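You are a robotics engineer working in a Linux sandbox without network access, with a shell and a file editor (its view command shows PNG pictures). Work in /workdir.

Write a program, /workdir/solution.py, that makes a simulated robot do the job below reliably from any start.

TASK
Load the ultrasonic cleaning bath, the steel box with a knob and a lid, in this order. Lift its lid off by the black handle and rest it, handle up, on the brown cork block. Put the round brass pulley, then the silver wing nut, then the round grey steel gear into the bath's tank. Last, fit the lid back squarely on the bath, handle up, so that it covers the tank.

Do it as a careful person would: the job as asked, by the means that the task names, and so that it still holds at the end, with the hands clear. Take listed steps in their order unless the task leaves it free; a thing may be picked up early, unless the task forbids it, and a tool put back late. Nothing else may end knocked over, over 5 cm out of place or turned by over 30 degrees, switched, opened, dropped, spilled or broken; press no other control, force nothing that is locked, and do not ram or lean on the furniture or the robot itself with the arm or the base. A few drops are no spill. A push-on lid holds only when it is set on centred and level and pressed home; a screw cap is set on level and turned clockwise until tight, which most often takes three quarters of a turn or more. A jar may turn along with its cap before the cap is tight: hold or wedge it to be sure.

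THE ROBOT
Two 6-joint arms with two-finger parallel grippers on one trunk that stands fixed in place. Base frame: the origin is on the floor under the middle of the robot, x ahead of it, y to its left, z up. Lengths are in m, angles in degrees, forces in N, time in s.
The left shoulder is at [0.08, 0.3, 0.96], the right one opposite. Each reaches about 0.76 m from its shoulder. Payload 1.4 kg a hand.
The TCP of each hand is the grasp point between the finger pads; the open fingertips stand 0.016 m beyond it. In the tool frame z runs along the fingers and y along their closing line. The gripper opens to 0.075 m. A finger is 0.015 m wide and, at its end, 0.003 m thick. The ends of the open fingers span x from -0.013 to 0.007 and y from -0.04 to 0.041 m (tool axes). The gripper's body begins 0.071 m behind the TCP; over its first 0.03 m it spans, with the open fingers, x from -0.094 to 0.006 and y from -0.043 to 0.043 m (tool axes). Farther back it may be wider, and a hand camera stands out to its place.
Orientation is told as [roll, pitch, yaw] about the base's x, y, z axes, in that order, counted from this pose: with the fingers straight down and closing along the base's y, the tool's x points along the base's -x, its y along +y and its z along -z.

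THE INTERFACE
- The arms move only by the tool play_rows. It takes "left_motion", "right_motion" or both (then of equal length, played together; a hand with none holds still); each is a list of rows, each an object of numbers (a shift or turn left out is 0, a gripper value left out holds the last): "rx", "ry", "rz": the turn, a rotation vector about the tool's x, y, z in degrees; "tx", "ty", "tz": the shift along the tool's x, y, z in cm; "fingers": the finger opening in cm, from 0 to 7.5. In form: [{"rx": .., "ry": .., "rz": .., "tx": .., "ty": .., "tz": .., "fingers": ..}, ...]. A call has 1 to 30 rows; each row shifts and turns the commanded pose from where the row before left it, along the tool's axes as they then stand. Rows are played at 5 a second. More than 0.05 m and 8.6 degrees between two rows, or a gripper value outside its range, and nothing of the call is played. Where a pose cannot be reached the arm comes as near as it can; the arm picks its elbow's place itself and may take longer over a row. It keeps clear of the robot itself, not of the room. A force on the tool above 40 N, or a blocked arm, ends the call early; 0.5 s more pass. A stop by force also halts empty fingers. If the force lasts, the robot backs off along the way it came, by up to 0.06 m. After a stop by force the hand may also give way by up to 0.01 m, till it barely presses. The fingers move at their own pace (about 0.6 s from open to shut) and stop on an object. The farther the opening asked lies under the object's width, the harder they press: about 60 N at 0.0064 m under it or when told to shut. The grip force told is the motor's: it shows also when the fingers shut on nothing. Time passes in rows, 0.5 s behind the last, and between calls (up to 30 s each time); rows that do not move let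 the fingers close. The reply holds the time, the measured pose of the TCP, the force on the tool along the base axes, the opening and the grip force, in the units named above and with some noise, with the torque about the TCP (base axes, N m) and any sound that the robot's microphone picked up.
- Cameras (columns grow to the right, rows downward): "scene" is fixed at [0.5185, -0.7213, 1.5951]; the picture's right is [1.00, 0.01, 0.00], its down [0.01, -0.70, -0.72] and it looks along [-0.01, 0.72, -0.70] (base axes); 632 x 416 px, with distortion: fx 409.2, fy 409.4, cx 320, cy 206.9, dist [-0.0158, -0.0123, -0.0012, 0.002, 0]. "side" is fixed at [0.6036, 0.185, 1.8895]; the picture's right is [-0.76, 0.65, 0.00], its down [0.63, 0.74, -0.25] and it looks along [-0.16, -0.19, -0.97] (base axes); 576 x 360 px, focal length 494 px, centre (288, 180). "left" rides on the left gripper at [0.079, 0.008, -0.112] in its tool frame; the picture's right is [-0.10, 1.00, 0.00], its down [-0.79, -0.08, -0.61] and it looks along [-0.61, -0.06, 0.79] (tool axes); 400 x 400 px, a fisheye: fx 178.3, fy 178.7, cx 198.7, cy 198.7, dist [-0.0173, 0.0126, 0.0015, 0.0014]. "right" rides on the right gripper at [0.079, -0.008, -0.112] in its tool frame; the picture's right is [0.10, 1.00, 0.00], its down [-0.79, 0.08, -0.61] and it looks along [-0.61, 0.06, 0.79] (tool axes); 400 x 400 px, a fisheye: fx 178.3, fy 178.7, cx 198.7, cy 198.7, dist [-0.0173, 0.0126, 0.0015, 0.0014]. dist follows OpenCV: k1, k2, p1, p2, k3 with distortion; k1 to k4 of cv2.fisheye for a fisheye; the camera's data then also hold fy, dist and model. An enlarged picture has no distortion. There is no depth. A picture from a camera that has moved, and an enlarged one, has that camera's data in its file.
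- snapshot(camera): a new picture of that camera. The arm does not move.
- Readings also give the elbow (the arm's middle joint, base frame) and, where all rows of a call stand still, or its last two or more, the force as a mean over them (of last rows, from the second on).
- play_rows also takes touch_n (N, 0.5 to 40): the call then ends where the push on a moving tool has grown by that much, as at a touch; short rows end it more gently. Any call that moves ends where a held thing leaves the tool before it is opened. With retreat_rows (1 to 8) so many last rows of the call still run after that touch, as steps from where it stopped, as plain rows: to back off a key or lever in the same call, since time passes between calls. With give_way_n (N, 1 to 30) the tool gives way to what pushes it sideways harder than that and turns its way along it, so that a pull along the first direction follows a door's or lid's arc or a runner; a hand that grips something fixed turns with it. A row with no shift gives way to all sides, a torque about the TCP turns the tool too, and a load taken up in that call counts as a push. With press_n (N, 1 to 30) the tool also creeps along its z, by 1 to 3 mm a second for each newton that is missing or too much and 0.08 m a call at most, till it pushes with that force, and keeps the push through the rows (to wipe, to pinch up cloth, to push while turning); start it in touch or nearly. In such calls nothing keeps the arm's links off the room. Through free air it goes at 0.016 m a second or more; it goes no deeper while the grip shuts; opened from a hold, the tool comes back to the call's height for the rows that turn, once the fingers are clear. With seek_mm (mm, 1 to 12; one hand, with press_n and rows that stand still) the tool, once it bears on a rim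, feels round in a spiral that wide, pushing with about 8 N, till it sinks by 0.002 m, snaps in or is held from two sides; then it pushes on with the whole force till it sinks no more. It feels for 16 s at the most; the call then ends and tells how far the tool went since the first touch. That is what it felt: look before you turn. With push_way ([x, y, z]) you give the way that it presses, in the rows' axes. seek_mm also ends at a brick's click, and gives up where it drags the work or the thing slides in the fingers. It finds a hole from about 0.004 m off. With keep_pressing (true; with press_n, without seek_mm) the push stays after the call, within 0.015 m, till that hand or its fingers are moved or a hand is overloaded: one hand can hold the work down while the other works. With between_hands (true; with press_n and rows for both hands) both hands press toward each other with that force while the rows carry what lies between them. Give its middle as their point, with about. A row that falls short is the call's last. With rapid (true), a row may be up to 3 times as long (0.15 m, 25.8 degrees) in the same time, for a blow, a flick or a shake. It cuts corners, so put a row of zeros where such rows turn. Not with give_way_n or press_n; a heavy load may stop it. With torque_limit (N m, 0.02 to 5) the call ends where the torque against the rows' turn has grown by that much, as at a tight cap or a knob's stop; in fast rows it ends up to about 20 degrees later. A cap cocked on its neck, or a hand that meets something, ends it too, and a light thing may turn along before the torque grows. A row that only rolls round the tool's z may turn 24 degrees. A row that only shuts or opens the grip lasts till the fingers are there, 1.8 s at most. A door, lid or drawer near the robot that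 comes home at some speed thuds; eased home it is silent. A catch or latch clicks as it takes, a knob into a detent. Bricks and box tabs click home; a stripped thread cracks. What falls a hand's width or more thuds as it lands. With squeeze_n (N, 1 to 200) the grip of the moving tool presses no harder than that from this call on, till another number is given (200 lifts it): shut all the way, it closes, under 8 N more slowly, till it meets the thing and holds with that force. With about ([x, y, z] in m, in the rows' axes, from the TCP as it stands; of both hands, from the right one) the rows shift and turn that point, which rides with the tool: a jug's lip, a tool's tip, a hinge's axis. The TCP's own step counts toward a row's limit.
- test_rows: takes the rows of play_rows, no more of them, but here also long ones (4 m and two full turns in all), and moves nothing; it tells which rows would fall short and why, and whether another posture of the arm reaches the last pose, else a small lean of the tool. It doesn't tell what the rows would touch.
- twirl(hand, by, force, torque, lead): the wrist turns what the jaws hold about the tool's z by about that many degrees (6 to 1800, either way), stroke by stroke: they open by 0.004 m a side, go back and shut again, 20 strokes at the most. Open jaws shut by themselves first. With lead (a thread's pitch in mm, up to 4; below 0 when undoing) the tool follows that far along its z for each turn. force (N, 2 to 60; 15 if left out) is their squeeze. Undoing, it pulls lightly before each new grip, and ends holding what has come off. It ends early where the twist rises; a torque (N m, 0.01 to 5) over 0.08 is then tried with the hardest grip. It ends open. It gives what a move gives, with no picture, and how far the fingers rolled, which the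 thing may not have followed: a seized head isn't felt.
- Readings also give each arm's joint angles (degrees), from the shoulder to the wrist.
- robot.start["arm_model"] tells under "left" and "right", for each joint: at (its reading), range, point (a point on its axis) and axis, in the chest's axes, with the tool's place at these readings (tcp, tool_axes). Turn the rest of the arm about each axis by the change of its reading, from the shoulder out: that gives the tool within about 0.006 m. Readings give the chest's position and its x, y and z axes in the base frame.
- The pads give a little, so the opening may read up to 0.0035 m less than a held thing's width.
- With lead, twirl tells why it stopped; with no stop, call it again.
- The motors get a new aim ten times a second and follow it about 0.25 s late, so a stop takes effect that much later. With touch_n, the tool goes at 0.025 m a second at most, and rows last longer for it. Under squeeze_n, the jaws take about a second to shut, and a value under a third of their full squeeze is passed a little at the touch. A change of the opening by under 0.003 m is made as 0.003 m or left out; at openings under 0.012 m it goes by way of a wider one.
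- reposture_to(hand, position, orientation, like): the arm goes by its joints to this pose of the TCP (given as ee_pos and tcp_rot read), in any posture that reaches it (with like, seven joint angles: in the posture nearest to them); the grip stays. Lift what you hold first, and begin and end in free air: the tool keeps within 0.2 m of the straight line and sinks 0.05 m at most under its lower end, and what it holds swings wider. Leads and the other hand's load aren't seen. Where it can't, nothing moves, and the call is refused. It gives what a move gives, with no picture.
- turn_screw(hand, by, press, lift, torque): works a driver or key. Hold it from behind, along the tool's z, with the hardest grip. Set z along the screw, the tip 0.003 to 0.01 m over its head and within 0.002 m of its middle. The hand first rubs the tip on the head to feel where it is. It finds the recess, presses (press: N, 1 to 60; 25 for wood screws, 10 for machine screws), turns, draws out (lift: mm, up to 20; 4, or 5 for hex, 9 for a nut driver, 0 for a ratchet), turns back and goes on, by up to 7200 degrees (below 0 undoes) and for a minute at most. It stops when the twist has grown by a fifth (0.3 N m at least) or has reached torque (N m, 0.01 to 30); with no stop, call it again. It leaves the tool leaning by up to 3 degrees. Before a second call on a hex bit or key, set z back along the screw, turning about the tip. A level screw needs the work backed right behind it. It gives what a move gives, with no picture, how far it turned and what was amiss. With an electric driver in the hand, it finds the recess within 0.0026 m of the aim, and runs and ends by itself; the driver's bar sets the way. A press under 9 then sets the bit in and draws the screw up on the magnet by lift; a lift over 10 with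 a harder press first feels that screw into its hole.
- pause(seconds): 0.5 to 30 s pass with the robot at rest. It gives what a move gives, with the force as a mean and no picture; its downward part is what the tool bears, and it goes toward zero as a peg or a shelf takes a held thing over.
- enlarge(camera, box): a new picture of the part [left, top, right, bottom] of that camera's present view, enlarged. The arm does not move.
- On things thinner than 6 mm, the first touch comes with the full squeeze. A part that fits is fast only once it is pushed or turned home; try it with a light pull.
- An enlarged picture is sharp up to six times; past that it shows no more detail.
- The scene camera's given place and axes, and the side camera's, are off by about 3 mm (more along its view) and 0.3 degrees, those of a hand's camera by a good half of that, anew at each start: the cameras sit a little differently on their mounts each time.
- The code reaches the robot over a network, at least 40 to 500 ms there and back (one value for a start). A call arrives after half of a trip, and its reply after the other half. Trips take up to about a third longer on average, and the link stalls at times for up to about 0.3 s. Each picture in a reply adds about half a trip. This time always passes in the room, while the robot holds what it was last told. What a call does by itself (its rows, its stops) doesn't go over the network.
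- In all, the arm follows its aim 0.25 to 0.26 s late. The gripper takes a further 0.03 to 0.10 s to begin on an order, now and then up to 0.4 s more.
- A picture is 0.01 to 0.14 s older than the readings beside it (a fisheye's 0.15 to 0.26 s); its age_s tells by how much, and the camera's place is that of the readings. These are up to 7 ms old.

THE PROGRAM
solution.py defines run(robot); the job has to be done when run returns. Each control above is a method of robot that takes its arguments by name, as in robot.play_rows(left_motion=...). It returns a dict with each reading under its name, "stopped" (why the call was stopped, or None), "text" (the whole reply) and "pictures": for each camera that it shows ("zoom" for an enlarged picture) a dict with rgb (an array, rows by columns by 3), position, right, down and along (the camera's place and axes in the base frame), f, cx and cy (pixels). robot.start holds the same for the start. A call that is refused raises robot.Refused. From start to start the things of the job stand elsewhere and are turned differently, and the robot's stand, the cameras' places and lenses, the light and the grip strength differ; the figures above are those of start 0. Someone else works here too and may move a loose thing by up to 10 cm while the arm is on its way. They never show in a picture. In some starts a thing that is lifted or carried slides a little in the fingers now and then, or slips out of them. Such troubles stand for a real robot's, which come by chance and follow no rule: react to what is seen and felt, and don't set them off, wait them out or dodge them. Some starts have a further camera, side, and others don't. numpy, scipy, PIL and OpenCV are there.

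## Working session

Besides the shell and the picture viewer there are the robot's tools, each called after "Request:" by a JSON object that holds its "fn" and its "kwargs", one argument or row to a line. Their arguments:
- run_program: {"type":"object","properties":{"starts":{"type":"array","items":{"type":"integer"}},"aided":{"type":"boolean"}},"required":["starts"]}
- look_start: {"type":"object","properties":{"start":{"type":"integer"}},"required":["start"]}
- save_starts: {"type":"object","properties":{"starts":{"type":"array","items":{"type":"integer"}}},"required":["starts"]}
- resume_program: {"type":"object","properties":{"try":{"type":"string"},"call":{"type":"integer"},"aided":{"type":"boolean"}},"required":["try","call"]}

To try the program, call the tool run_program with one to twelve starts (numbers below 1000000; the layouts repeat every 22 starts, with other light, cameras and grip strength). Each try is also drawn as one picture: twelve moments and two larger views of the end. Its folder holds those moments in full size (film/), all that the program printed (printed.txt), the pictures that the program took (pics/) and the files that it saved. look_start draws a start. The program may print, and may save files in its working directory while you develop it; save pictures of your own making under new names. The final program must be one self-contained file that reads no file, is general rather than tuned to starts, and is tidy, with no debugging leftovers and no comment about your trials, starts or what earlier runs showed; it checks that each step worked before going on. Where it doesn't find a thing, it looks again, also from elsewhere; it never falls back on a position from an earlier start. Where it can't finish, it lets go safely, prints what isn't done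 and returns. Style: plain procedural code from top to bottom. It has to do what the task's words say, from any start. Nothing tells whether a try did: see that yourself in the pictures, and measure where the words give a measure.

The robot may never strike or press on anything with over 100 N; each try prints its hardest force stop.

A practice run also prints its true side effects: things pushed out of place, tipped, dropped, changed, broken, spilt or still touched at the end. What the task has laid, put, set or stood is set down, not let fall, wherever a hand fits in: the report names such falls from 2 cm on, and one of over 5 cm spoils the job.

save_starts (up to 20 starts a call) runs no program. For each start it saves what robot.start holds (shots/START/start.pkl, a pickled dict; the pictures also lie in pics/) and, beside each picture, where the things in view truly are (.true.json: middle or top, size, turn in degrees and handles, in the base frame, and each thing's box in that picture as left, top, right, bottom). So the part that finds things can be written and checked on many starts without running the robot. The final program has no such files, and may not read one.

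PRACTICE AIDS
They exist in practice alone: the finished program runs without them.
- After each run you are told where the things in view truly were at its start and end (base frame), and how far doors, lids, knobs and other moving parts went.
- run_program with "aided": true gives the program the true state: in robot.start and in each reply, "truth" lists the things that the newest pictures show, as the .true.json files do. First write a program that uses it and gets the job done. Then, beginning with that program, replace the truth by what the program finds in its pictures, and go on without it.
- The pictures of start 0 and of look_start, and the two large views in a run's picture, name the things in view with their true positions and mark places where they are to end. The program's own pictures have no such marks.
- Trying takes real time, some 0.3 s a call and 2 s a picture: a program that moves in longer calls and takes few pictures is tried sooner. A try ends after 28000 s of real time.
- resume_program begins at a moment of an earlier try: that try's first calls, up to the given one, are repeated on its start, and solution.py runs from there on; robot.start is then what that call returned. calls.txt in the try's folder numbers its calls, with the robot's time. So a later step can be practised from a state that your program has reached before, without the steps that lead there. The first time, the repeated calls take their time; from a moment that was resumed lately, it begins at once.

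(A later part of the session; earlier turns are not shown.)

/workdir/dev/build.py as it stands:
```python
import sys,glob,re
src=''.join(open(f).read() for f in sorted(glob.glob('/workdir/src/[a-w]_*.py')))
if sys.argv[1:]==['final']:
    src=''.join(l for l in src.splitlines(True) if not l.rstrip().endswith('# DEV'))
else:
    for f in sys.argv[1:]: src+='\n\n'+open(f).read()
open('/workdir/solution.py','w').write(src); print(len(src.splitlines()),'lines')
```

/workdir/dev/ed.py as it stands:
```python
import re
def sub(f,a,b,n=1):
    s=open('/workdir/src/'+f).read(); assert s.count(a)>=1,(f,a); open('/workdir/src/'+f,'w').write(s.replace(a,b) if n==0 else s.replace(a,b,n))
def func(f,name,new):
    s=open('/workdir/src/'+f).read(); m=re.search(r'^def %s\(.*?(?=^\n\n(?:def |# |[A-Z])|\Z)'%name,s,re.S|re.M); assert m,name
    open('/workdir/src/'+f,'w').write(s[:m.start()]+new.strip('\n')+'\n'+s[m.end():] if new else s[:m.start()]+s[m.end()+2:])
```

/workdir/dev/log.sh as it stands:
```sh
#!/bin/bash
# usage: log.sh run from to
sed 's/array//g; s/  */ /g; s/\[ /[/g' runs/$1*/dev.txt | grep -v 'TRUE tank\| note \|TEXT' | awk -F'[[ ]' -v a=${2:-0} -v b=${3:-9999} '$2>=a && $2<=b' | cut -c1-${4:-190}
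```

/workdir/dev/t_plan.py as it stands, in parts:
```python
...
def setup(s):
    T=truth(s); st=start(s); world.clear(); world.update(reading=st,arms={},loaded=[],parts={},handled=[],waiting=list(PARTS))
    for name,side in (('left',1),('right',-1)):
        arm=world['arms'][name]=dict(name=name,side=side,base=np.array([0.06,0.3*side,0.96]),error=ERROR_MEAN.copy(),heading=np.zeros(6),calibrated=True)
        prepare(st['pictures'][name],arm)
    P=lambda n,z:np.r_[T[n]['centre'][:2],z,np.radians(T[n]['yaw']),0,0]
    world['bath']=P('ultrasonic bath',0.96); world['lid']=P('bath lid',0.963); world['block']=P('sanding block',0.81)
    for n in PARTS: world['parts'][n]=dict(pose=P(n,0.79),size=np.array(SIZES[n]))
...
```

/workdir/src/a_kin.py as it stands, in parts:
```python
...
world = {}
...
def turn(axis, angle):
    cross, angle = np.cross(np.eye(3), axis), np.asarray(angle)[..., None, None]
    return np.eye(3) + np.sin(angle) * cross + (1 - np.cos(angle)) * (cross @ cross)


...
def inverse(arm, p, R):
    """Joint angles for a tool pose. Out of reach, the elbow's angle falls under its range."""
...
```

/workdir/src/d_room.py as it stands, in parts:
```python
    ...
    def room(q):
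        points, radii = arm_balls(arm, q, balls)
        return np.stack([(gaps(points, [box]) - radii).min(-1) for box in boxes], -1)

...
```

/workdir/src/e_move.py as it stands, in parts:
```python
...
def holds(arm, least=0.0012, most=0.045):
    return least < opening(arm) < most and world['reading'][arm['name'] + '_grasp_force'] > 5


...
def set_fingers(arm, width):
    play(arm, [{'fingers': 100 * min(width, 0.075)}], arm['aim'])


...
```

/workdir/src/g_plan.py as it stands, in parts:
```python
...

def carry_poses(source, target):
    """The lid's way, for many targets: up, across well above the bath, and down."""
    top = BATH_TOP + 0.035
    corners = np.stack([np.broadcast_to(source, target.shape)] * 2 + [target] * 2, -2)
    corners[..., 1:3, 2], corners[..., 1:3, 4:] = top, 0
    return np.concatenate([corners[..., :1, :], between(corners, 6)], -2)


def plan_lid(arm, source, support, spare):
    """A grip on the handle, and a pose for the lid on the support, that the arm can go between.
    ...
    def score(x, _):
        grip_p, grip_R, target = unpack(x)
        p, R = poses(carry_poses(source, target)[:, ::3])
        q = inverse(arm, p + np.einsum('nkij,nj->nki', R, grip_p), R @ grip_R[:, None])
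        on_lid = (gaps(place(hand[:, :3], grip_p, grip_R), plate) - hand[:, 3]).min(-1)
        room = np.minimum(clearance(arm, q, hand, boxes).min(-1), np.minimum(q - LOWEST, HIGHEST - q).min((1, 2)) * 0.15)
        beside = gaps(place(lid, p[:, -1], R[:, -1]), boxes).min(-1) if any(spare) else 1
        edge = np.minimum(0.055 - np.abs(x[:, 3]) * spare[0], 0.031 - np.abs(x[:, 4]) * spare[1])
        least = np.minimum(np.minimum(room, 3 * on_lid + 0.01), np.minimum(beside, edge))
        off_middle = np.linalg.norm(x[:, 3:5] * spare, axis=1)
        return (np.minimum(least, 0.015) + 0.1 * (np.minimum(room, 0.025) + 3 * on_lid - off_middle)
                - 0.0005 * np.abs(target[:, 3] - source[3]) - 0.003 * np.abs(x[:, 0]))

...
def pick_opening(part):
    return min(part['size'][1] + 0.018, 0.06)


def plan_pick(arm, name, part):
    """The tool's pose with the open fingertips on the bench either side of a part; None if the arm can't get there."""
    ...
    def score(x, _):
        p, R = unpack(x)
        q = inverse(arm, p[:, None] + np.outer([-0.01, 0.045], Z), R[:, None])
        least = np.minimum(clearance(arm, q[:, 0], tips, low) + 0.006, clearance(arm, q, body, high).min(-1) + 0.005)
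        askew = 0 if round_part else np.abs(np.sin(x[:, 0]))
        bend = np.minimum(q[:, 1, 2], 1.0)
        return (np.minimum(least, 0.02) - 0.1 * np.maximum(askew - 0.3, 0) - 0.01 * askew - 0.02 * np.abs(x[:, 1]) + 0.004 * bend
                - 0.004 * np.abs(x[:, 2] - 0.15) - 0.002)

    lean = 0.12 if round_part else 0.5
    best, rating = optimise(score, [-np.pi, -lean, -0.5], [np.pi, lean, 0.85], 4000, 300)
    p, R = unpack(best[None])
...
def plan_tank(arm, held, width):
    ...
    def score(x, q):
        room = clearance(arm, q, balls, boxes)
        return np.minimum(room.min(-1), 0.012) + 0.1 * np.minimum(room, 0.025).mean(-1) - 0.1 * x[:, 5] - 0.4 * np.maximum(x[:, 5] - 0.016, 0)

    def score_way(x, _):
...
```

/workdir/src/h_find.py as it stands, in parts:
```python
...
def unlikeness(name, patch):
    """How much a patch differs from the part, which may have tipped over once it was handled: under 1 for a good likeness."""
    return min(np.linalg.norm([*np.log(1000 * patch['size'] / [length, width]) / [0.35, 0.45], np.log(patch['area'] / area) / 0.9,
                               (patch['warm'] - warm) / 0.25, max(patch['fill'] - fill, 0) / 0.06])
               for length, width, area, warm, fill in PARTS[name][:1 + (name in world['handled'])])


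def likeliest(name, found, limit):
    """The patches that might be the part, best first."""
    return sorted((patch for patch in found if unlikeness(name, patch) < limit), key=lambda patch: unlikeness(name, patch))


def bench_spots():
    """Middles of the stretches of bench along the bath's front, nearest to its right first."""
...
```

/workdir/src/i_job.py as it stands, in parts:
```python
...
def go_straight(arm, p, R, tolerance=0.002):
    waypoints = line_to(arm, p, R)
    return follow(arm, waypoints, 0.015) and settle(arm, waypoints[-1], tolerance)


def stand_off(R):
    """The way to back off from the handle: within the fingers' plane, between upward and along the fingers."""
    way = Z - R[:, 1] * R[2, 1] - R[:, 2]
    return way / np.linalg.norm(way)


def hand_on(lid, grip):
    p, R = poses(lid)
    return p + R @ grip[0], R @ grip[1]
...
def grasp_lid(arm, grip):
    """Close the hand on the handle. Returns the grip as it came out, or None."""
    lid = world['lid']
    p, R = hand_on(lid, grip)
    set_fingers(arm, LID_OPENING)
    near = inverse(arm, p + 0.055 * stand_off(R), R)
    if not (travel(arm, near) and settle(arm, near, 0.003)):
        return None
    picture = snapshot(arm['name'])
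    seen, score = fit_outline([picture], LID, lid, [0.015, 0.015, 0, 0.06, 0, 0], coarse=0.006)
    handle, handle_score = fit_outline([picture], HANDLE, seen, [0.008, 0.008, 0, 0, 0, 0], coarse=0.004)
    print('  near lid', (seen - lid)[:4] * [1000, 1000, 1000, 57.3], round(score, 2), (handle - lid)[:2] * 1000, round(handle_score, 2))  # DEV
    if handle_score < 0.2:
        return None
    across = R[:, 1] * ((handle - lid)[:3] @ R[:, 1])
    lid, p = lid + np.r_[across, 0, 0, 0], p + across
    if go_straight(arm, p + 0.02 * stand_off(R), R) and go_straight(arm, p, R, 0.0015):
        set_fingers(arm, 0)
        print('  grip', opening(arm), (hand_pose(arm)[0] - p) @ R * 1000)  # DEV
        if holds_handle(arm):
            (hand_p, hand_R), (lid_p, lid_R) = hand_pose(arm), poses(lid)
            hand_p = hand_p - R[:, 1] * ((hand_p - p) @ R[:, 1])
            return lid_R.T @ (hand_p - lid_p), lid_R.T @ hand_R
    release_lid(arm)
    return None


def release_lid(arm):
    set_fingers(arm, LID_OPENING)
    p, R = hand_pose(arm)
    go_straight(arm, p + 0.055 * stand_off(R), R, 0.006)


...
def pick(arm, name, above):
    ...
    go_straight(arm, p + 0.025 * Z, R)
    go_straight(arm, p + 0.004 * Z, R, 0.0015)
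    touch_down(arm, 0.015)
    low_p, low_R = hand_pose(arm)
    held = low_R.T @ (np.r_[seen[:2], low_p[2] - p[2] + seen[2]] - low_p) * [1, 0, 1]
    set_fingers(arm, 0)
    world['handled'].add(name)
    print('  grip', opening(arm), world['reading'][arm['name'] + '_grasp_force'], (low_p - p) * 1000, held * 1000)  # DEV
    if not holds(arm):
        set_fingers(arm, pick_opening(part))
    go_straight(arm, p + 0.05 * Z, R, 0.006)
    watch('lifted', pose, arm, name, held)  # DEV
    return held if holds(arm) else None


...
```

View /workdir/dev/o.jpg

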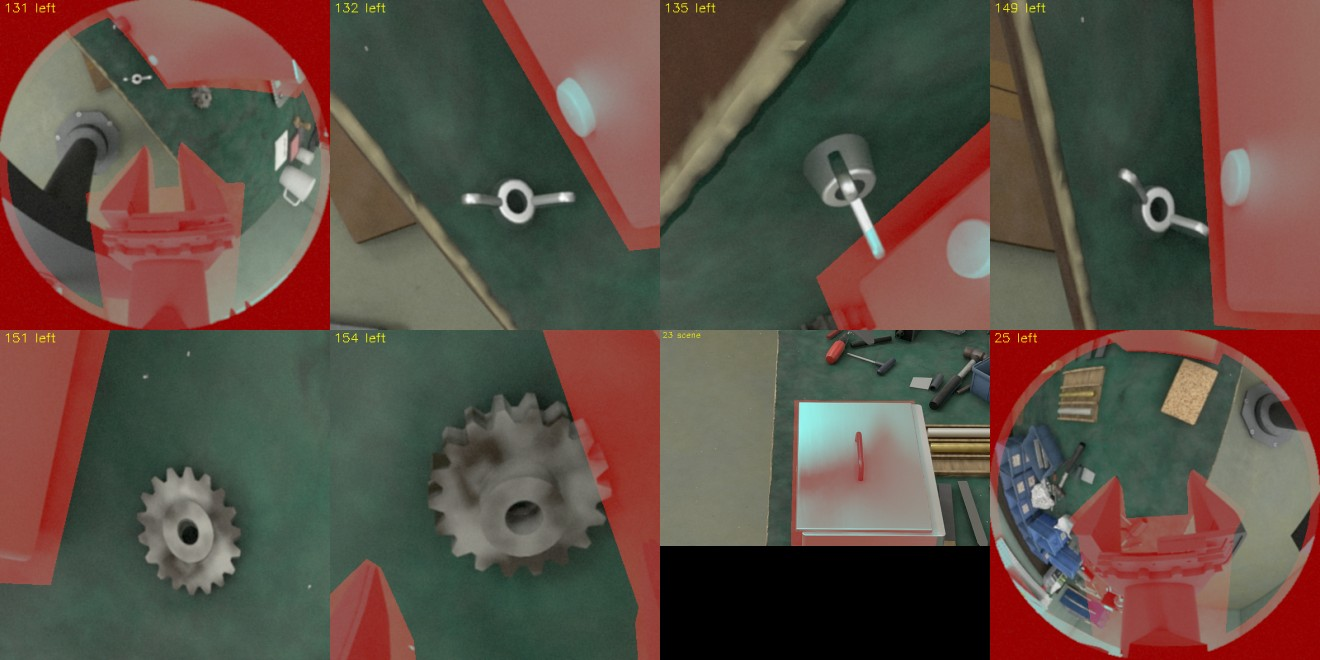

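```bash
cd /workdir && python3 - <<'E'
exec(open('dev/ed.py').read())
func('i_job.py','stand_off','')
sub('g_plan.py','''def carry_poses''','''def stand_off(R):
    """Two shifts that back a hand off the handle: first within the fingers' plane, then also upward."""
    way = Z - R[..., 1] * R[..., 2, 1:2] - R[..., 2]
    way = 0.022 * way / np.linalg.norm(way, axis=-1, keepdims=True)
    return way, way + 0.033 * Z


def carry_poses''')
sub('g_plan.py','''        q = inverse(arm, p + np.einsum('nkij,nj->nki', R, grip_p), R @ grip_R[:, None])
''','''        hand_p, hand_R = p + np.einsum('nkij,nj->nki', R, grip_p), R @ grip_R[:, None]
        ends_p, ends_R = hand_p[:, [0, -1]], hand_R[:, [0, -1]]
        q = inverse(arm, np.hstack([hand_p, ends_p + stand_off(ends_R)[1]]), np.hstack([hand_R, ends_R]))
''')
sub('i_job.py',"near = inverse(arm, p + 0.055 * stand_off(R), R)","near = inverse(arm, p + stand_off(R)[1], R)")
sub('i_job.py',"go_straight(arm, p + 0.02 * stand_off(R), R) and","go_straight(arm, p + stand_off(R)[0], R) and")
sub('i_job.py',"    go_straight(arm, p + 0.055 * stand_off(R), R, 0.006)","    for shift in stand_off(R):\n        go_straight(arm, p + shift, R, 0.005)")
sub('g_plan.py','''        return (np.minimum(least, 0.02) - 0.1 * np.maximum(askew - 0.3, 0) - 0.01 * askew - 0.02 * np.abs(x[:, 1]) + 0.004 * bend
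                - 0.004 * np.abs(x[:, 2] - 0.15) - 0.002)

    lean = 0.12 if round_part else 0.5
''','''        return (np.minimum(least, 0.02) - 0.05 * np.maximum(askew - 0.55, 0) - 0.008 * askew - 0.03 * np.abs(x[:, 1]) + 0.004 * bend
                - 0.004 * np.abs(x[:, 2] - 0.15) - 0.002)

    lean = 0.12 if round_part else 0.3
''')
E
cat > /tmp/t.py <<'E'
exec(open('/workdir/dev/t_plan.py').read().split("if __name__")[0])
_p=print
for s in range(22):
    setup(s); out=[]
    def print(*a): out.append(a)
    L,R=world['arms']['left'],world['arms']['right']
    pl=plan_lid(L,world['lid'],world['block']+[0,0,0.003,0,0,0],(0.04,0.015))
    if pl: world['lid']=pl[1]; plan_lid(L,pl[1],world['bath']+[-0.006,0,0.003,0,0,0],(0,0))
    for a in (R,L): plan_pick(a,'wing nut',world['parts']['wing nut'])
    _p(s,*['%5.1f %-20s'%(o[2],o[3].round().astype(int)) for o in out],flush=True)
E
python3 /tmp/t.py
```

```text
0   6.0 [24 48 93]             8.7 [  25   49 -126]      20.2 [-180    0   35]     -29.1 [52 17 46]          
1  12.6 [13 49 87]            12.2 [14 49 -3]            17.3 [-147    0    5]     -303.6 [119 -17  49]       
2   8.5 [ 21  49 106]          5.1 [-43   7   3]         22.0 [180   0   9]        -370.7 [141 -17  49]       
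3  10.3 [16 49 89]            10.9 [  18   49 -126]      22.0 [0 0 9]              -218.6 [-19 -17  49]       
4  11.6 [17 49 20]            11.5 [ 18  49 -38]         20.8 [-4  0  3]           -269.0 [10 17 49]          
5  18.6 [ 0 42  5]            18.7 [  0  38 -18]         22.0 [180   0   9]         19.6 [180   0  40]       
6   9.6 [-23 -28  49]          9.4 [-24 -25  18]          9.5 [-150    0   42]      10.6 [-151    0   42]    
7  14.5 [ 8 31 75]            14.5 [  8  31 -22]          6.1 [147   4 -18]          6.0 [147   4 -18]       
8  13.9 [ 8 33 94]            14.3 [  8  30 -75]         20.7 [180   0  27]         20.4 [12  0  8]          
9   6.8 [36 49 11]             6.5 [ 37  49 -27]         21.3 [ 0  0 18]           -467.3 [-119   17   49]    
10   8.6 [25 49 77]             8.4 [ 27  49 -72]         19.9 [174   0  -9]        -207.3 [-169  -17   49]    
11  10.2 [ 13  32 108]         12.4 [ 13  36 -36]         11.2 [-180  -12   -9]       6.6 [33  0 43]          
12  10.3 [13 49 95]            12.1 [ 14  49 -19]         22.0 [0 0 9]              -209.3 [-26 -17  49]       
13   9.0 [24 48 77]             8.8 [  25   49 -118]      20.8 [-177    0   -3]      -3.8 [ 0 17 46]          
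14   9.5 [24 49 21]             9.3 [25 49 23]            22.0 [0 0 9]              -23.9 [-135   17   49]    
15  11.5 [17 49 57]            11.2 [ 18  49 -96]         20.3 [ 6  0 -3]            11.3 [23 11 38]          
16  10.3 [22 49 -2]            10.0 [ 23  49 -19]         17.0 [156   0  34]        -234.7 [-2 17 49]          
17   9.7 [24 48  3]             9.5 [25 49 35]            21.8 [ 0  0 11]           -315.6 [-20  17  49]       
18  12.0 [17 49 14]            11.6 [ 18  49 -31]         12.9 [172   0  42]         12.6 [158   0  41]       
19  10.9 [20 49  4]            10.6 [21 49 61]            20.0 [ 0  0 37]           -14.1 [-42 -15  46]       
20  10.3 [22 49 13]             9.9 [ 23  49 -75]         21.2 [5 0 8]              -390.2 [-33 -17  49]       
21   8.7 [17 49 89]            10.9 [  18   49 -126]      22.0 [180   0   9]        -321.3 [147 -17  49]       
```

```bash
cd /workdir && python3 - <<'E'
exec(open('dev/ed.py').read())
sub('g_plan.py',"    return min(part['size'][1] + 0.018, 0.06)","    return min(max(part['size'] * [0.5, 1]) + 0.017, 0.06)")
func('h_find.py','likeliest','''
def likeliest(name, found, limit):
    """The patches that might be the part and look no more like another, best first."""
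    found = [patch for patch in found if unlikeness(name, patch) <= min(limit, *(unlikeness(other, patch) for other in world['waiting']))]
    return sorted(found, key=lambda patch: unlikeness(name, patch))
''')
sub('i_job.py','''    if not holds(arm):
        set_fingers(arm, pick_opening(part))''','''    if not holds(arm, most=part['size'][1] + 0.005):
        set_fingers(arm, pick_opening(part))''')
sub('g_plan.py','''        return np.minimum(room.min(-1), 0.012) + 0.1 * np.minimum(room, 0.025).mean(-1) - 0.1 * x[:, 5] - 0.4 * np.maximum(x[:, 5] - 0.016, 0)
''','''        crowded = sum(np.maximum(0.045 - np.linalg.norm(x[:, 3:5] - ((spot - bath[:3]) @ turn(Z, bath[3]))[:2], axis=1), 0) for spot in world['loaded'])
        return (np.minimum(room.min(-1), 0.012) + 0.1 * np.minimum(room, 0.025).mean(-1) - 0.1 * crowded
                - 0.1 * x[:, 5] - 0.4 * np.maximum(x[:, 5] - 0.016, 0))
''')
E
python3 dev/build.py dev/devtail.py
```

```text
1352 lines
```

Request:
{"fn": "run_program", "kwargs": {
  "starts": [11,7,14,5,2,13],
  "aided": true
}}

```text
start 11: the program ran to its end; ended at 535 s after 228 calls; force stops 0; side effects: none; picture: runs/015_start11/film.png
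truly, at the start (base frame, m): bath lid middle [0.49, 0.21, 0.976], turned -90.0 degrees; sanding block middle [0.386, 0.413, 0.795], turned 91.0 degrees; brass pulley middle [0.488, -0.1, 0.79], turned 157.0 degrees; wing nut middle [0.38, 0.101, 0.79], turned -33.0 degrees; steel gear middle [0.453, 0.028, 0.789], turned -119.0 degrees; ultrasonic bath middle [0.502, 0.21, 0.87], turned -90.0 degrees; ultrasonic bath timer knob middle [0.406, 0.176, 0.812], turned to 0.0 degrees (shut 0.0, open 270.0); ultrasonic bath power button middle [0.412, 0.115, 0.806], slid to -0.0 (shut 0.0, open 0.002); job card middle [0.655, -0.285, 0.781], turned -96.0 degrees; measuring jug middle [0.671, -0.462, 0.845], turned -140.0 degrees; emery stick middle [0.641, 0.245, 0.785], turned 85.0 degrees; digital scale tare button middle [0.659, -0.08, 0.799], slid to -0.0 (shut 0.0, open 0.002); bath cord middle [0.596, 0.105, 0.794]; ink pad middle [0.775, -0.335, 0.788], turned -90.0 degrees; inspection stamp middle [0.77, -0.24, 0.811], turned -67.0 degrees; bath plug middle [0.602, 0.056, 0.8], turned -85.0 degrees
truly, at the end (base frame, m): bath lid middle [0.494, 0.206, 0.976], turned -89.0 degrees; sanding block middle [0.386, 0.413, 0.795], turned 91.0 degrees; brass pulley middle [0.5, 0.287, 0.85], turned 110.0 degrees; wing nut middle [0.501, 0.239, 0.85], turned -88.0 degrees; steel gear middle [0.501, 0.135, 0.849], turned 116.0 degrees; ultrasonic bath middle [0.502, 0.21, 0.87], turned -90.0 degrees; large screwdriver middle [0.494, 0.793, 0.792], turned -112.0 degrees; ultrasonic bath timer knob middle [0.406, 0.176, 0.812], turned to 0.0 degrees (shut 0.0, open 270.0)
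truly, parts that move: ultrasonic bath timer knob turns from 0 (shut) to 270 (open) degrees: 0 at the start, 0 to 0 on the way, 0 at the end; ultrasonic bath power button slides from 0 (shut) to 2 (open) mm: -0 at the start, -0 to -0 on the way, -0 at the end; digital scale tare button slides from 0 (shut) to 2 (open) mm: -0 at the start, -0 to -0 on the way, -0 at the end; drill lever turns from 0 (shut) to 72 (open) degrees: -0 at the start, -0 to -0 on the way, -0 at the end; drill switch turns from 0 (shut) to 24 (open) degrees: 0 at the start, 0 to 0 on the way, 0 at the end; drill quill slides from 0 (shut) to 36 (open) mm: -0 at the start, -0 to -0 on the way, -0 at the end; drill chuck turns from 0 (shut) to 360 (open) degrees: 0 at the start, 0 to 0 on the way, 0 at the end; table clamp screw turns from 0 (shut) to 360 (open) degrees: 0 at the start, 0 to 0 on the way, 0 at the end
Done.

start 7: the program ran to its end; ended at 613 s after 249 calls; force stops 0; side effects: none; picture: runs/015_start7/film.png
truly, at the start (base frame, m): bath lid middle [0.39, 0.21, 0.976], turned -90.0 degrees; sanding block middle [0.372, 0.49, 0.795], turned 132.0 degrees; brass pulley middle [0.483, -0.201, 0.79], turned -40.0 degrees; wing nut middle [0.319, 0.05, 0.79], turned 159.0 degrees; steel gear middle [0.479, -0.082, 0.789], turned 79.0 degrees; ultrasonic bath middle [0.402, 0.21, 0.87], turned -90.0 degrees; job card middle [0.555, -0.285, 0.781], turned -96.0 degrees; measuring jug middle [0.571, -0.462, 0.845], turned -140.0 degrees; ink pad middle [0.675, -0.335, 0.788], turned -90.0 degrees; digital scale tare button middle [0.559, -0.08, 0.799], slid to -0.0 (shut 0.0, open 0.002); inspection stamp middle [0.67, -0.24, 0.811], turned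 -67.0 degrees; soap cup middle [0.705, -0.428, 0.815], turned -102.0 degrees; ultrasonic bath timer knob middle [0.306, 0.176, 0.812], turned to 0.0 degrees (shut 0.0, open 270.0); bath plug middle [0.502, 0.056, 0.8], turned -85.0 degrees; digital scale middle [0.645, -0.025, 0.789], turned -90.0 degrees; large screwdriver middle [0.394, 0.793, 0.792], turned -112.0 degrees
truly, at the end (base frame, m): bath lid middle [0.398, 0.207, 0.976], turned -91.0 degrees; sanding block middle [0.373, 0.49, 0.795], turned 132.0 degrees; brass pulley middle [0.424, 0.3, 0.85], turned -3.0 degrees; steel gear middle [0.399, 0.278, 0.856], turned -127.0 degrees; ultrasonic bath middle [0.402, 0.21, 0.87], turned -90.0 degrees; large screwdriver middle [0.394, 0.793, 0.792], turned -112.0 degrees; ultrasonic bath timer knob middle [0.306, 0.176, 0.812], turned to 0.0 degrees (shut 0.0, open 270.0); t-handle key middle [0.445, 0.735, 0.784], turned -35.0 degrees; measuring jug middle [0.571, -0.462, 0.845], turned -140.0 degrees
truly, parts that move: digital scale tare button slides from 0 (shut) to 2 (open) mm: -0 at the start, -0 to -0 on the way, -0 at the end; ultrasonic bath timer knob turns from 0 (shut) to 270 (open) degrees: 0 at the start, 0 to 0 on the way, 0 at the end; drill lever turns from 0 (shut) to 72 (open) degrees: -0 at the start, -0 to -0 on the way, -0 at the end; drill switch turns from 0 (shut) to 24 (open) degrees: 0 at the start, 0 to 0 on the way, 0 at the end; ultrasonic bath power button slides from 0 (shut) to 2 (open) mm: -0 at the start, -0 to -0 on the way, -0 at the end; drill quill slides from 0 (shut) to 36 (open) mm: -0 at the start, -0 to -0 on the way, -0 at the end; drill chuck turns from 0 (shut) to 360 (open) degrees: 0 at the start, 0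 to 0 on the way, 0 at the end; table clamp screw turns from 0 (shut) to 360 (open) degrees: 0 at the start, 0 to 0 on the way, 0 at the end
Done.

start 14: the program ran to its end; ended at 578 s after 282 calls; force stops 0; side effects: none; picture: runs/015_start14/film.png
truly, at the start (base frame, m): bath lid middle [0.59, 0.01, 0.976], turned -90.0 degrees; sanding block middle [0.509, 0.331, 0.795], turned 47.0 degrees; brass pulley middle [0.69, -0.24, 0.79], turned 154.0 degrees; wing nut middle [0.478, -0.253, 0.79], turned 50.0 degrees; steel gear middle [0.576, -0.299, 0.789], turned -97.0 degrees; ultrasonic bath middle [0.602, 0.01, 0.87], turned -90.0 degrees; ultrasonic bath power button middle [0.512, -0.085, 0.806], slid to -0.0 (shut 0.0, open 0.002); ultrasonic bath timer knob middle [0.506, -0.024, 0.812], turned to 0.0 degrees (shut 0.0, open 270.0); large screwdriver middle [0.594, 0.593, 0.792], turned -112.0 degrees; bath plug middle [0.702, -0.144, 0.8], turned -85.0 degrees; t-handle key middle [0.645, 0.535, 0.784], turned -35.0 degrees; digital scale tare button middle [0.759, -0.28, 0.799], slid to -0.0 (shut 0.0, open 0.002); bath cord middle [0.696, -0.095, 0.794]; sheet offcut middle [0.746, 0.455, 0.781], turned -90.0 degrees; small screwdriver middle [0.589, 0.656, 0.786], turned -128.0 degrees; aluminium bar middle [0.795, 0.289, 0.791], turned 87.0 degrees
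truly, at the end (base frame, m): bath lid middle [0.601, 0.003, 0.976], turned -89.0 degrees; sanding block middle [0.509, 0.331, 0.795], turned 47.0 degrees; brass pulley middle [0.62, 0.089, 0.85], turned -129.0 degrees; wing nut middle [0.643, 0.024, 0.85], turned -88.0 degrees; steel gear middle [0.632, -0.072, 0.849], turned -11.0 degrees; ultrasonic bath middle [0.602, 0.01, 0.87], turned -90.0 degrees; feed handwheel middle [0.512, 0.73, 0.815], turned to 0.0 degrees (shut 0.0, open 360.0)
truly, parts that move: ultrasonic bath power button slides from 0 (shut) to 2 (open) mm: -0 at the start, -0 to -0 on the way, -0 at the end; ultrasonic bath timer knob turns from 0 (shut) to 270 (open) degrees: 0 at the start, 0 to 0 on the way, 0 at the end; digital scale tare button slides from 0 (shut) to 2 (open) mm: -0 at the start, -0 to -0 on the way, -0 at the end; feed handwheel turns from 0 (shut) to 360 (open) degrees: 0 at the start, 0 to 0 on the way, 0 at the end; tailstock handwheel turns from 0 (shut) to 360 (open) degrees: -0 at the start, -0 to -0 on the way, -0 at the end; drill lever turns from 0 (shut) to 72 (open) degrees: -0 at the start, -0 to -0 on the way, -0 at the end; drill switch turns from 0 (shut) to 24 (open) degrees: 0 at the start, 0 to 0 on the way, 0 at the end; table clamp screw turns from 0 (shut) to 360 (open) degrees: 0 at the start, 0 to 0 on the way, 0 at the end
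Done.

start 5: the program ran to its end; ended at 601 s after 290 calls; force stops 0; side effects: none; picture: runs/015_start5/film.png
truly, at the start (base frame, m): bath lid middle [0.513, 0.092, 0.976], turned 177.0 degrees; sanding block middle [0.463, 0.355, 0.795], turned -116.0 degrees; brass pulley middle [0.634, -0.351, 0.79], turned 116.0 degrees; wing nut middle [0.47, -0.168, 0.79], turned 141.0 degrees; steel gear middle [0.527, -0.247, 0.789], turned -94.0 degrees; ultrasonic bath middle [0.512, 0.08, 0.87], turned 177.0 degrees; ultrasonic bath power button middle [0.423, 0.176, 0.806], slid to -0.0 (shut 0.0, open 0.002); ultrasonic bath timer knob middle [0.484, 0.178, 0.812], turned to 0.0 degrees (shut 0.0, open 270.0); bath cord middle [0.534, -0.07, 0.798]; digital scale tare button middle [0.709, -0.23, 0.799], slid to -0.0 (shut 0.0, open 0.002); bath plug middle [0.649, -0.1, 0.8], turned -90.0 degrees; job card middle [0.705, -0.435, 0.781], turned -96.0 degrees; large screwdriver middle [0.544, 0.643, 0.792], turned -112.0 degrees; brass bar middle [0.745, 0.296, 0.791], turned 86.0 degrees; t-handle key middle [0.595, 0.585, 0.784], turned -35.0 degrees; aluminium bar middle [0.745, 0.339, 0.791], turned 87.0 degrees
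truly, at the end (base frame, m): bath lid middle [0.52, 0.082, 0.976], turned 177.0 degrees; sanding block middle [0.464, 0.355, 0.795], turned -116.0 degrees; brass pulley middle [0.602, 0.089, 0.85], turned 129.0 degrees; steel gear middle [0.49, 0.049, 0.849], turned -48.0 degrees; ultrasonic bath middle [0.512, 0.08, 0.87], turned 177.0 degrees; large screwdriver middle [0.544, 0.643, 0.792], turned -112.0 degrees; feed handwheel middle [0.462, 0.78, 0.815], turned to 0.0 degrees (shut 0.0, open 360.0); tailstock handwheel middle [0.526, 0.762, 0.883], turned to -0.0 degrees (shut 0.0, open 360.0)
truly, parts that move: ultrasonic bath power button slides from 0 (shut) to 2 (open) mm: -0 at the start, -0 to -0 on the way, -0 at the end; ultrasonic bath timer knob turns from 0 (shut) to 270 (open) degrees: 0 at the start, 0 to 0 on the way, 0 at the end; digital scale tare button slides from 0 (shut) to 2 (open) mm: -0 at the start, -0 to -0 on the way, -0 at the end; feed handwheel turns from 0 (shut) to 360 (open) degrees: 0 at the start, 0 to 0 on the way, 0 at the end; tailstock handwheel turns from 0 (shut) to 360 (open) degrees: -0 at the start, -0 to -0 on the way, -0 at the end; drill lever turns from 0 (shut) to 72 (open) degrees: -0 at the start, -0 to -0 on the way, -0 at the end; drill switch turns from 0 (shut) to 24 (open) degrees: 0 at the start, 0 to 0 on the way, 0 at the end; drill quill slides from 0 (shut) to 36 (open) mm: -0 at the start, -0 to -0 on the way, -0 at the end
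Done.

start 2: the program ran to its end; ended at 643 s after 291 calls; force stops 0; side effects: none; picture: runs/015_start2/film.png
truly, at the start (base frame, m): bath lid middle [0.523, -0.03, 0.976], turned -104.0 degrees; sanding block middle [0.47, 0.201, 0.795], turned 27.0 degrees; brass pulley middle [0.64, -0.331, 0.79], turned 153.0 degrees; wing nut middle [0.499, -0.375, 0.79], turned -168.0 degrees; steel gear middle [0.471, -0.218, 0.789], turned -95.0 degrees; ultrasonic bath middle [0.535, -0.033, 0.87], turned -104.0 degrees; ultrasonic bath power button middle [0.424, -0.102, 0.806], slid to -0.0 (shut 0.0, open 0.002); large screwdriver middle [0.544, 0.493, 0.792], turned -112.0 degrees; bath plug middle [0.648, -0.25, 0.8], turned -93.0 degrees; bath cord middle [0.61, -0.167, 0.799]; ultrasonic bath timer knob middle [0.433, -0.042, 0.812], turned to 0.0 degrees (shut 0.0, open 270.0); t-handle key middle [0.595, 0.435, 0.784], turned -35.0 degrees; small screwdriver middle [0.539, 0.556, 0.786], turned -128.0 degrees; black lever middle [0.605, 0.502, 0.787], turned -162.0 degrees; sheet offcut middle [0.696, 0.355, 0.781], turned -90.0 degrees; digital scale tare button middle [0.709, -0.38, 0.799], slid to -0.0 (shut 0.0, open 0.002)
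truly, at the end (base frame, m): bath lid middle [0.534, -0.032, 0.976], turned -103.0 degrees; sanding block middle [0.47, 0.201, 0.795], turned 27.0 degrees; brass pulley middle [0.523, -0.11, 0.85], turned -132.0 degrees; steel gear middle [0.553, -0.098, 0.856], turned -105.0 degrees; ultrasonic bath middle [0.535, -0.033, 0.87], turned -104.0 degrees; feed handwheel middle [0.462, 0.63, 0.815], turned to 0.0 degrees (shut 0.0, open 360.0); cross slide handwheel middle [0.384, 0.753, 0.827], turned to -0.0 degrees (shut 0.0, open 360.0); tailstock handwheel middle [0.526, 0.612, 0.883], turned to -0.0 degrees (shut 0.0, open 360.0); cross slide middle [0.472, 0.743, 0.849], slid to -0.0 (shut -0.022, open 0.009); large screwdriver middle [0.544, 0.493, 0.792], turned -112.0 degrees; small screwdriver middle [0.539, 0.556, 0.786], turned -128.0 degrees; half-turned bar middle [0.526, 0.777, 0.885], turned 86.0 degrees
truly, parts that move: ultrasonic bath power button slides from 0 (shut) to 2 (open) mm: -0 at the start, -0 to -0 on the way, -0 at the end; ultrasonic bath timer knob turns from 0 (shut) to 270 (open) degrees: 0 at the start, 0 to 0 on the way, 0 at the end; digital scale tare button slides from 0 (shut) to 2 (open) mm: -0 at the start, -0 to -0 on the way, -0 at the end; feed handwheel turns from 0 (shut) to 360 (open) degrees: 0 at the start, 0 to 0 on the way, 0 at the end; cross slide handwheel turns from 0 (shut) to 360 (open) degrees: -0 at the start, -0 to -0 on the way, -0 at the end; tailstock handwheel turns from 0 (shut) to 360 (open) degrees: -0 at the start, -0 to -0 on the way, -0 at the end; cross slide slides from -22 (shut) to 9 (open) mm: -0 at the start, -0 to -0 on the way, -0 at the end; drill lever turns from 0 (shut) to 72 (open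) degrees: -0 at the start, -0 to -0 on the way, -0 at the end
Done.

start 13: the program ran to its end; ended at 673 s after 310 calls; force stops 0; side effects: none; picture: runs/015_start13/film.png
truly, at the start (base frame, m): bath lid middle [0.59, 0.01, 0.976], turned -90.0 degrees; sanding block middle [0.569, 0.275, 0.795], turned 155.0 degrees; brass pulley middle [0.7, -0.286, 0.79], turned 17.0 degrees; wing nut middle [0.476, -0.247, 0.79], turned -72.0 degrees; steel gear middle [0.536, -0.275, 0.789], turned 178.0 degrees; ultrasonic bath middle [0.602, 0.01, 0.87], turned -90.0 degrees; ultrasonic bath power button middle [0.512, -0.085, 0.806], slid to -0.0 (shut 0.0, open 0.002); ultrasonic bath timer knob middle [0.506, -0.024, 0.812], turned to 0.0 degrees (shut 0.0, open 270.0); large screwdriver middle [0.594, 0.593, 0.792], turned -112.0 degrees; bath plug middle [0.702, -0.144, 0.8], turned -85.0 degrees; t-handle key middle [0.645, 0.535, 0.784], turned -35.0 degrees; digital scale tare button middle [0.759, -0.28, 0.799], slid to -0.0 (shut 0.0, open 0.002); sheet offcut middle [0.746, 0.455, 0.781], turned -90.0 degrees; small screwdriver middle [0.589, 0.656, 0.786], turned -128.0 degrees; aluminium bar middle [0.795, 0.289, 0.791], turned 87.0 degrees; black lever middle [0.655, 0.602, 0.787], turned -162.0 degrees
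truly, at the end (base frame, m): bath lid middle [0.601, 0.006, 0.976], turned -89.0 degrees; sanding block middle [0.57, 0.275, 0.795], turned 155.0 degrees; brass pulley middle [0.634, 0.083, 0.85], turned 88.0 degrees; wing nut middle [0.476, -0.249, 0.79], turned -72.0 degrees; steel gear middle [0.536, -0.276, 0.789], turned 178.0 degrees; ultrasonic bath middle [0.602, 0.01, 0.87], turned -90.0 degrees; feed handwheel middle [0.512, 0.73, 0.815], turned to 0.0 degrees (shut 0.0, open 360.0)
truly, parts that move: ultrasonic bath power button slides from 0 (shut) to 2 (open) mm: -0 at the start, -0 to -0 on the way, -0 at the end; ultrasonic bath timer knob turns from 0 (shut) to 270 (open) degrees: 0 at the start, 0 to 0 on the way, 0 at the end; digital scale tare button slides from 0 (shut) to 2 (open) mm: -0 at the start, -0 to -0 on the way, -0 at the end; feed handwheel turns from 0 (shut) to 360 (open) degrees: 0 at the start, 0 to 0 on the way, 0 at the end; tailstock handwheel turns from 0 (shut) to 360 (open) degrees: -0 at the start, -0 to -0 on the way, -0 at the end; drill lever turns from 0 (shut) to 72 (open) degrees: -0 at the start, -0 to -0 on the way, -0 at the end; drill switch turns from 0 (shut) to 24 (open) degrees: 0 at the start, 0 to 0 on the way, 0 at the end; drill quill slides from 0 (shut) to 36 (open) mm: -0 at the start, -0 to -0 on the way, -0 at the end
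STOP stopped in row 9 (left hand): the held thing left the tool; the commanded pose is now the measured one [ 10.8  23.8 100.3   7.2 113.2 -17.3] 0.0
Done.
```

```bash
cd /workdir; dev/log.sh 015_start13 20 | grep -v 'down [369]\|down 12\|pick plan\| rim \|TRUE carry'
```

```text
[21 55] calib left 865 0.32 [-8.8 9.6 -1.8 0.3] [-0.3 -0.7 -0.3 -1.6 -1.4 0.8]
[22 55] block guesses [(([564.4, 280.6]), 0.6)]
[24 62] block [562.9 281. 810. -25.1] 0.49 [0.75, 0.78, 0.81]
[24 62] TRUE block [6.1 -6. 0. ] yaw 0 tilt 0 z 0.795
[24 62] lid plan left 8.0 [25.8 48.6 85. ] [1.5 5.7]
[29 78] near lid [0.6 -5.2 0. 0.1] 0.24 [0.8 1.8] 0.41
[36 90] grip 0.0075 [0.4 0. 1.8]
[38 94] carry 0.0071 2.0
[42 104] carry 0.0071 0.7
[45 110] carry 0.0071 0.7
[49 116] touch True 0.02 [5.1 0.4 -3.1] [-2.5, -0.5, 6.5]
[55 130] lid [571.5 285. 813. -4. ] 0.48 [0.8 0.5 2.6 0.2 -0.8 0.7] 0.49
[55 130] TRUE found [3.5 -1. -0. ] yaw 0 tilt 0 z 0.826
[58 140] tank plan left [8.2 3.1 3.1 2.9 -1.9] [15.8 11.4 55.6] [74.2 21.9 15.8] [62. 32. 12. 8. 9. 9.] [54.6] 0.191
[58 140] tank plan right [7.9 2.4 2.3 -1.7 -2.4] [164. -12.7 55.7] [-73.8 24.8 15.7] [50. 24. 12. 8. 7. 8.] [38.5] 0.187
[59 140] brass pulley
[76 186] calib right 720 0.41 [-22.3 14. 2.7 0.7] [0.7 -0.9 -0.4 -2.7 1.5 0.8]
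[85 208] close brass pulley [(([696.7, -275.2, 788. , 57.2]), ([42., 37.]), 1156, 0.54, 0.79, 0.7)]
[89 216] near [(([8.6, -3.3]), 1787)]
[89 216] TRUE near [3.3 -10.8 2. ] yaw -40 tilt 0 z 0.79
[89 216] crossed [0.3 -5.6 4.9]
[99 234] touch True 0.025 [2. -0.7 -8. ] [-8.2, -0.3, 4.3]
[101 237] MOVED brass pulley [0.7, -0.286, 0.79] [0.701, -0.288, 0.791] 17.0 20.0
[101 238] grip 0.0323 51.2 [2.3 -0.2 -2.4] [1.6 0. 12.3]
[106 247] TRUE lifted [1.4 -8.6 -1.3] yaw 19 tilt 3 z 0.838
[106 247] tank plan right [-0.9 -1.5 -1.6 -10. -10.7] [7.7 33.1 -11.9] [-18.8 28. 16.2] [50. 33. 14. 4. -105. -0.] [43.5] 0.161
[117 271] touch True 0.025 [1.4 -1.1 -7.3] [-0.7, -0.5, 3.7]
[126 289] newcomer 7.0 7
[132 305] close brass pulley [(([697.8, -278.7, 788. , -166.8]), ([41., 36.]), 1112, 0.57, 0.83, 0.6)]
[135 313] near [(([7.5, 5.7]), 1834)]
[135 313] TRUE near [2.2 -5.3 2. ] yaw 7 tilt 0 z 0.79
[135 313] crossed [-1. 2.5 4.8]
[140 322] touch True 0.025 [-0.3 -0.5 -6.9] [-0.7, -0.6, 5.3]
[142 326] grip 0.0323 51.3 [0.4 -0.2 -1.4] [-0. 0. 13.2]
[145 331] TRUE lifted [1.4 -9. -2.5] yaw 19 tilt 2 z 0.844
[145 331] tank plan right [4.1 0.9 -0.6 -1.4 -1.7] [159. -13.2 58. ] [-69.4 32.3 16.2] [51. 25. 13. 6. 4. 5.] [25.6] 0.184
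[149 342] in place [0. -0.1 0. -0.2] 0.25
[156 361] down 15 2.0 0.0323 [-2.6, -1.8, 1.4]
[157 361] TRUE bottom [1. -7.8 -0.8] yaw 76 tilt 18 z 0.867
[171 393] newcomer 843.0 1556
[171 393] TRUE in [-2.3 -13.9 2. ] yaw 88 tilt 0 z 0.85
[171 393] wing nut
[179 404] close wing nut [(([468.9, -240.2, 788. , 107.9]), ([40., 14.]), 201, 0.01, 0.6, 0.3)]
[184 418] near [(([0.7, 4.4]), 208)]
[184 418] TRUE near [7.1 -6.8 2. ] yaw 0 tilt 0 z 0.79
[184 418] crossed [1.1 2.8 2.7]
[190 430] touch True 0.02 [0.9 -0.7 -3.7] [0.0, 0.4, 6.9]
[192 433] grip 0.0116 50.8 [-0.2 -0.7 0.5] [-4.7 -0. 8.2]
[195 437] TRUE lifted [6. -9.1 -1.6] yaw -72 tilt 1 z 0.841
[195 437] tank plan right [-0.5 -1.2 -0.9 -3.4 -3.2] [7. 31.6 -18.4] [-18.5 24.4 13.2] [51. 33. 16. 5. -104. -0.] [32.9] 0.172
[199 445] MOVED wing nut [0.476, -0.249, 0.799] [0.472, -0.25, 0.796] -72.0 -72.0
[203 455] touch True 0.025 [1.9 0.3 -10. ] [-1.1, 0.0, 6.5]
[213 476] newcomer 33.0 51
[213 476] TRUE in [-172.3 -169.6 -58. ] yaw -72 tilt 0 z 0.79
[213 476] steel gear
[220 485] close steel gear [(([531.5, -268. , 788. , -172.5]), ([40., 39.]), 1073, 0.1, 0.8, 0.2)]
[223 493] near [(([2.9, 2.8]), 1128)]
[223 493] TRUE near [4.5 -7. 1. ] yaw -10 tilt 0 z 0.789
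[223 493] crossed [1. 2.1 2.4]
[230 505] touch True 0.02 [3. 0.5 -4.1] [3.7, -0.2, 5.8]
[232 509] grip 0.0364 51.0 [2.9 0.8 0.9] [-0.7 -0. 8.8]
[235 514] TRUE lifted [3.4 -8.8 -3.3] yaw -2 tilt 1 z 0.837
[235 514] tank plan right [0.5 -2.1 -2.7 -4. -4.2] [157.7 -10.4 57.2] [-64.1 26.2 15.9] [41. 25. 12. 4. 3. 4.] [21.3] 0.19
[244 530] MOVED steel gear [0.528, -0.277, 0.794] [0.533, -0.276, 0.796] 178.0 178.0
[245 532] MOVED steel gear [0.533, -0.276, 0.796] [0.536, -0.276, 0.789] 178.0 178.0
[247 538] touch True 0.025 [1.9 -0.2 -7.9] [1.6, 0.5, 5.7]
[253 549] newcomer 62.0 229
[253 549] TRUE in [-55.8 -200.6 -59. ] yaw -2 tilt 0 z 0.789
[253 549] lid back
[257 560] lid [569.5 286.3 813. -4.1] 0.51 [0.4 -0.1 1.3 0.1 0.1 0.3] 0.51
[257 560] TRUE found [5.5 -2.3 -0. ] yaw 0 tilt 0 z 0.826
[257 560] lid plan left 8.3 [26.7 48.7 -71.9] [-0. 0.]
[261 572] near lid [-2.1 0.3 0. 0.6] 0.28 [-1.9 0.4] 0.34
[266 581] grip 0.0071 [0.2 0.3 0.9]
[267 584] STOP stopped in row 9 (left hand): the held thing left the tool; the commanded pose is now the measured one [10.8 23.8 100.3 7.2 113.2 -17.3] 0.0
[268 585] carry 0.0 80.9
[275 597] seat [0.3 6.2 0. 0.1] 0.16
[278 606] lid [567. 368.8 813. -11.9] 0.29 [-0.5 -2.7 -9.1 0.1 -13.6 -0.9] 0.34
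[278 606] TRUE found [4.5 1. -1.9] yaw -0 tilt 13 z 0.815
[278 606] lid plan left 8.3 [26.7 48.7 -44.4] [-0. -0.]
[282 616] near lid [-6. 4.3 0. -0.4] 0.22 [-7. 4.4] 0.29
[288 627] grip 0.0071 [0.6 -0.1 0.2]
[290 633] carry 0.0071 1.9
[295 645] carry 0.0071 1.9
[299 650] carry 0.0071 2.5
[303 657] touch True 0.02 [3.3 -1.2 -5. ] [4.7, -1.2, 4.1]
[310 673] seat [5.8 -4.7 0. 0.1] 0.35
[310 673] Done.
[310 673] cpu 45 drift [([-0. , -0.3, 0.5, 0.4, 0.2, 0.4]), ([0.2, -0.2, 0. , -0.3, 0.5, -0.2])]
```

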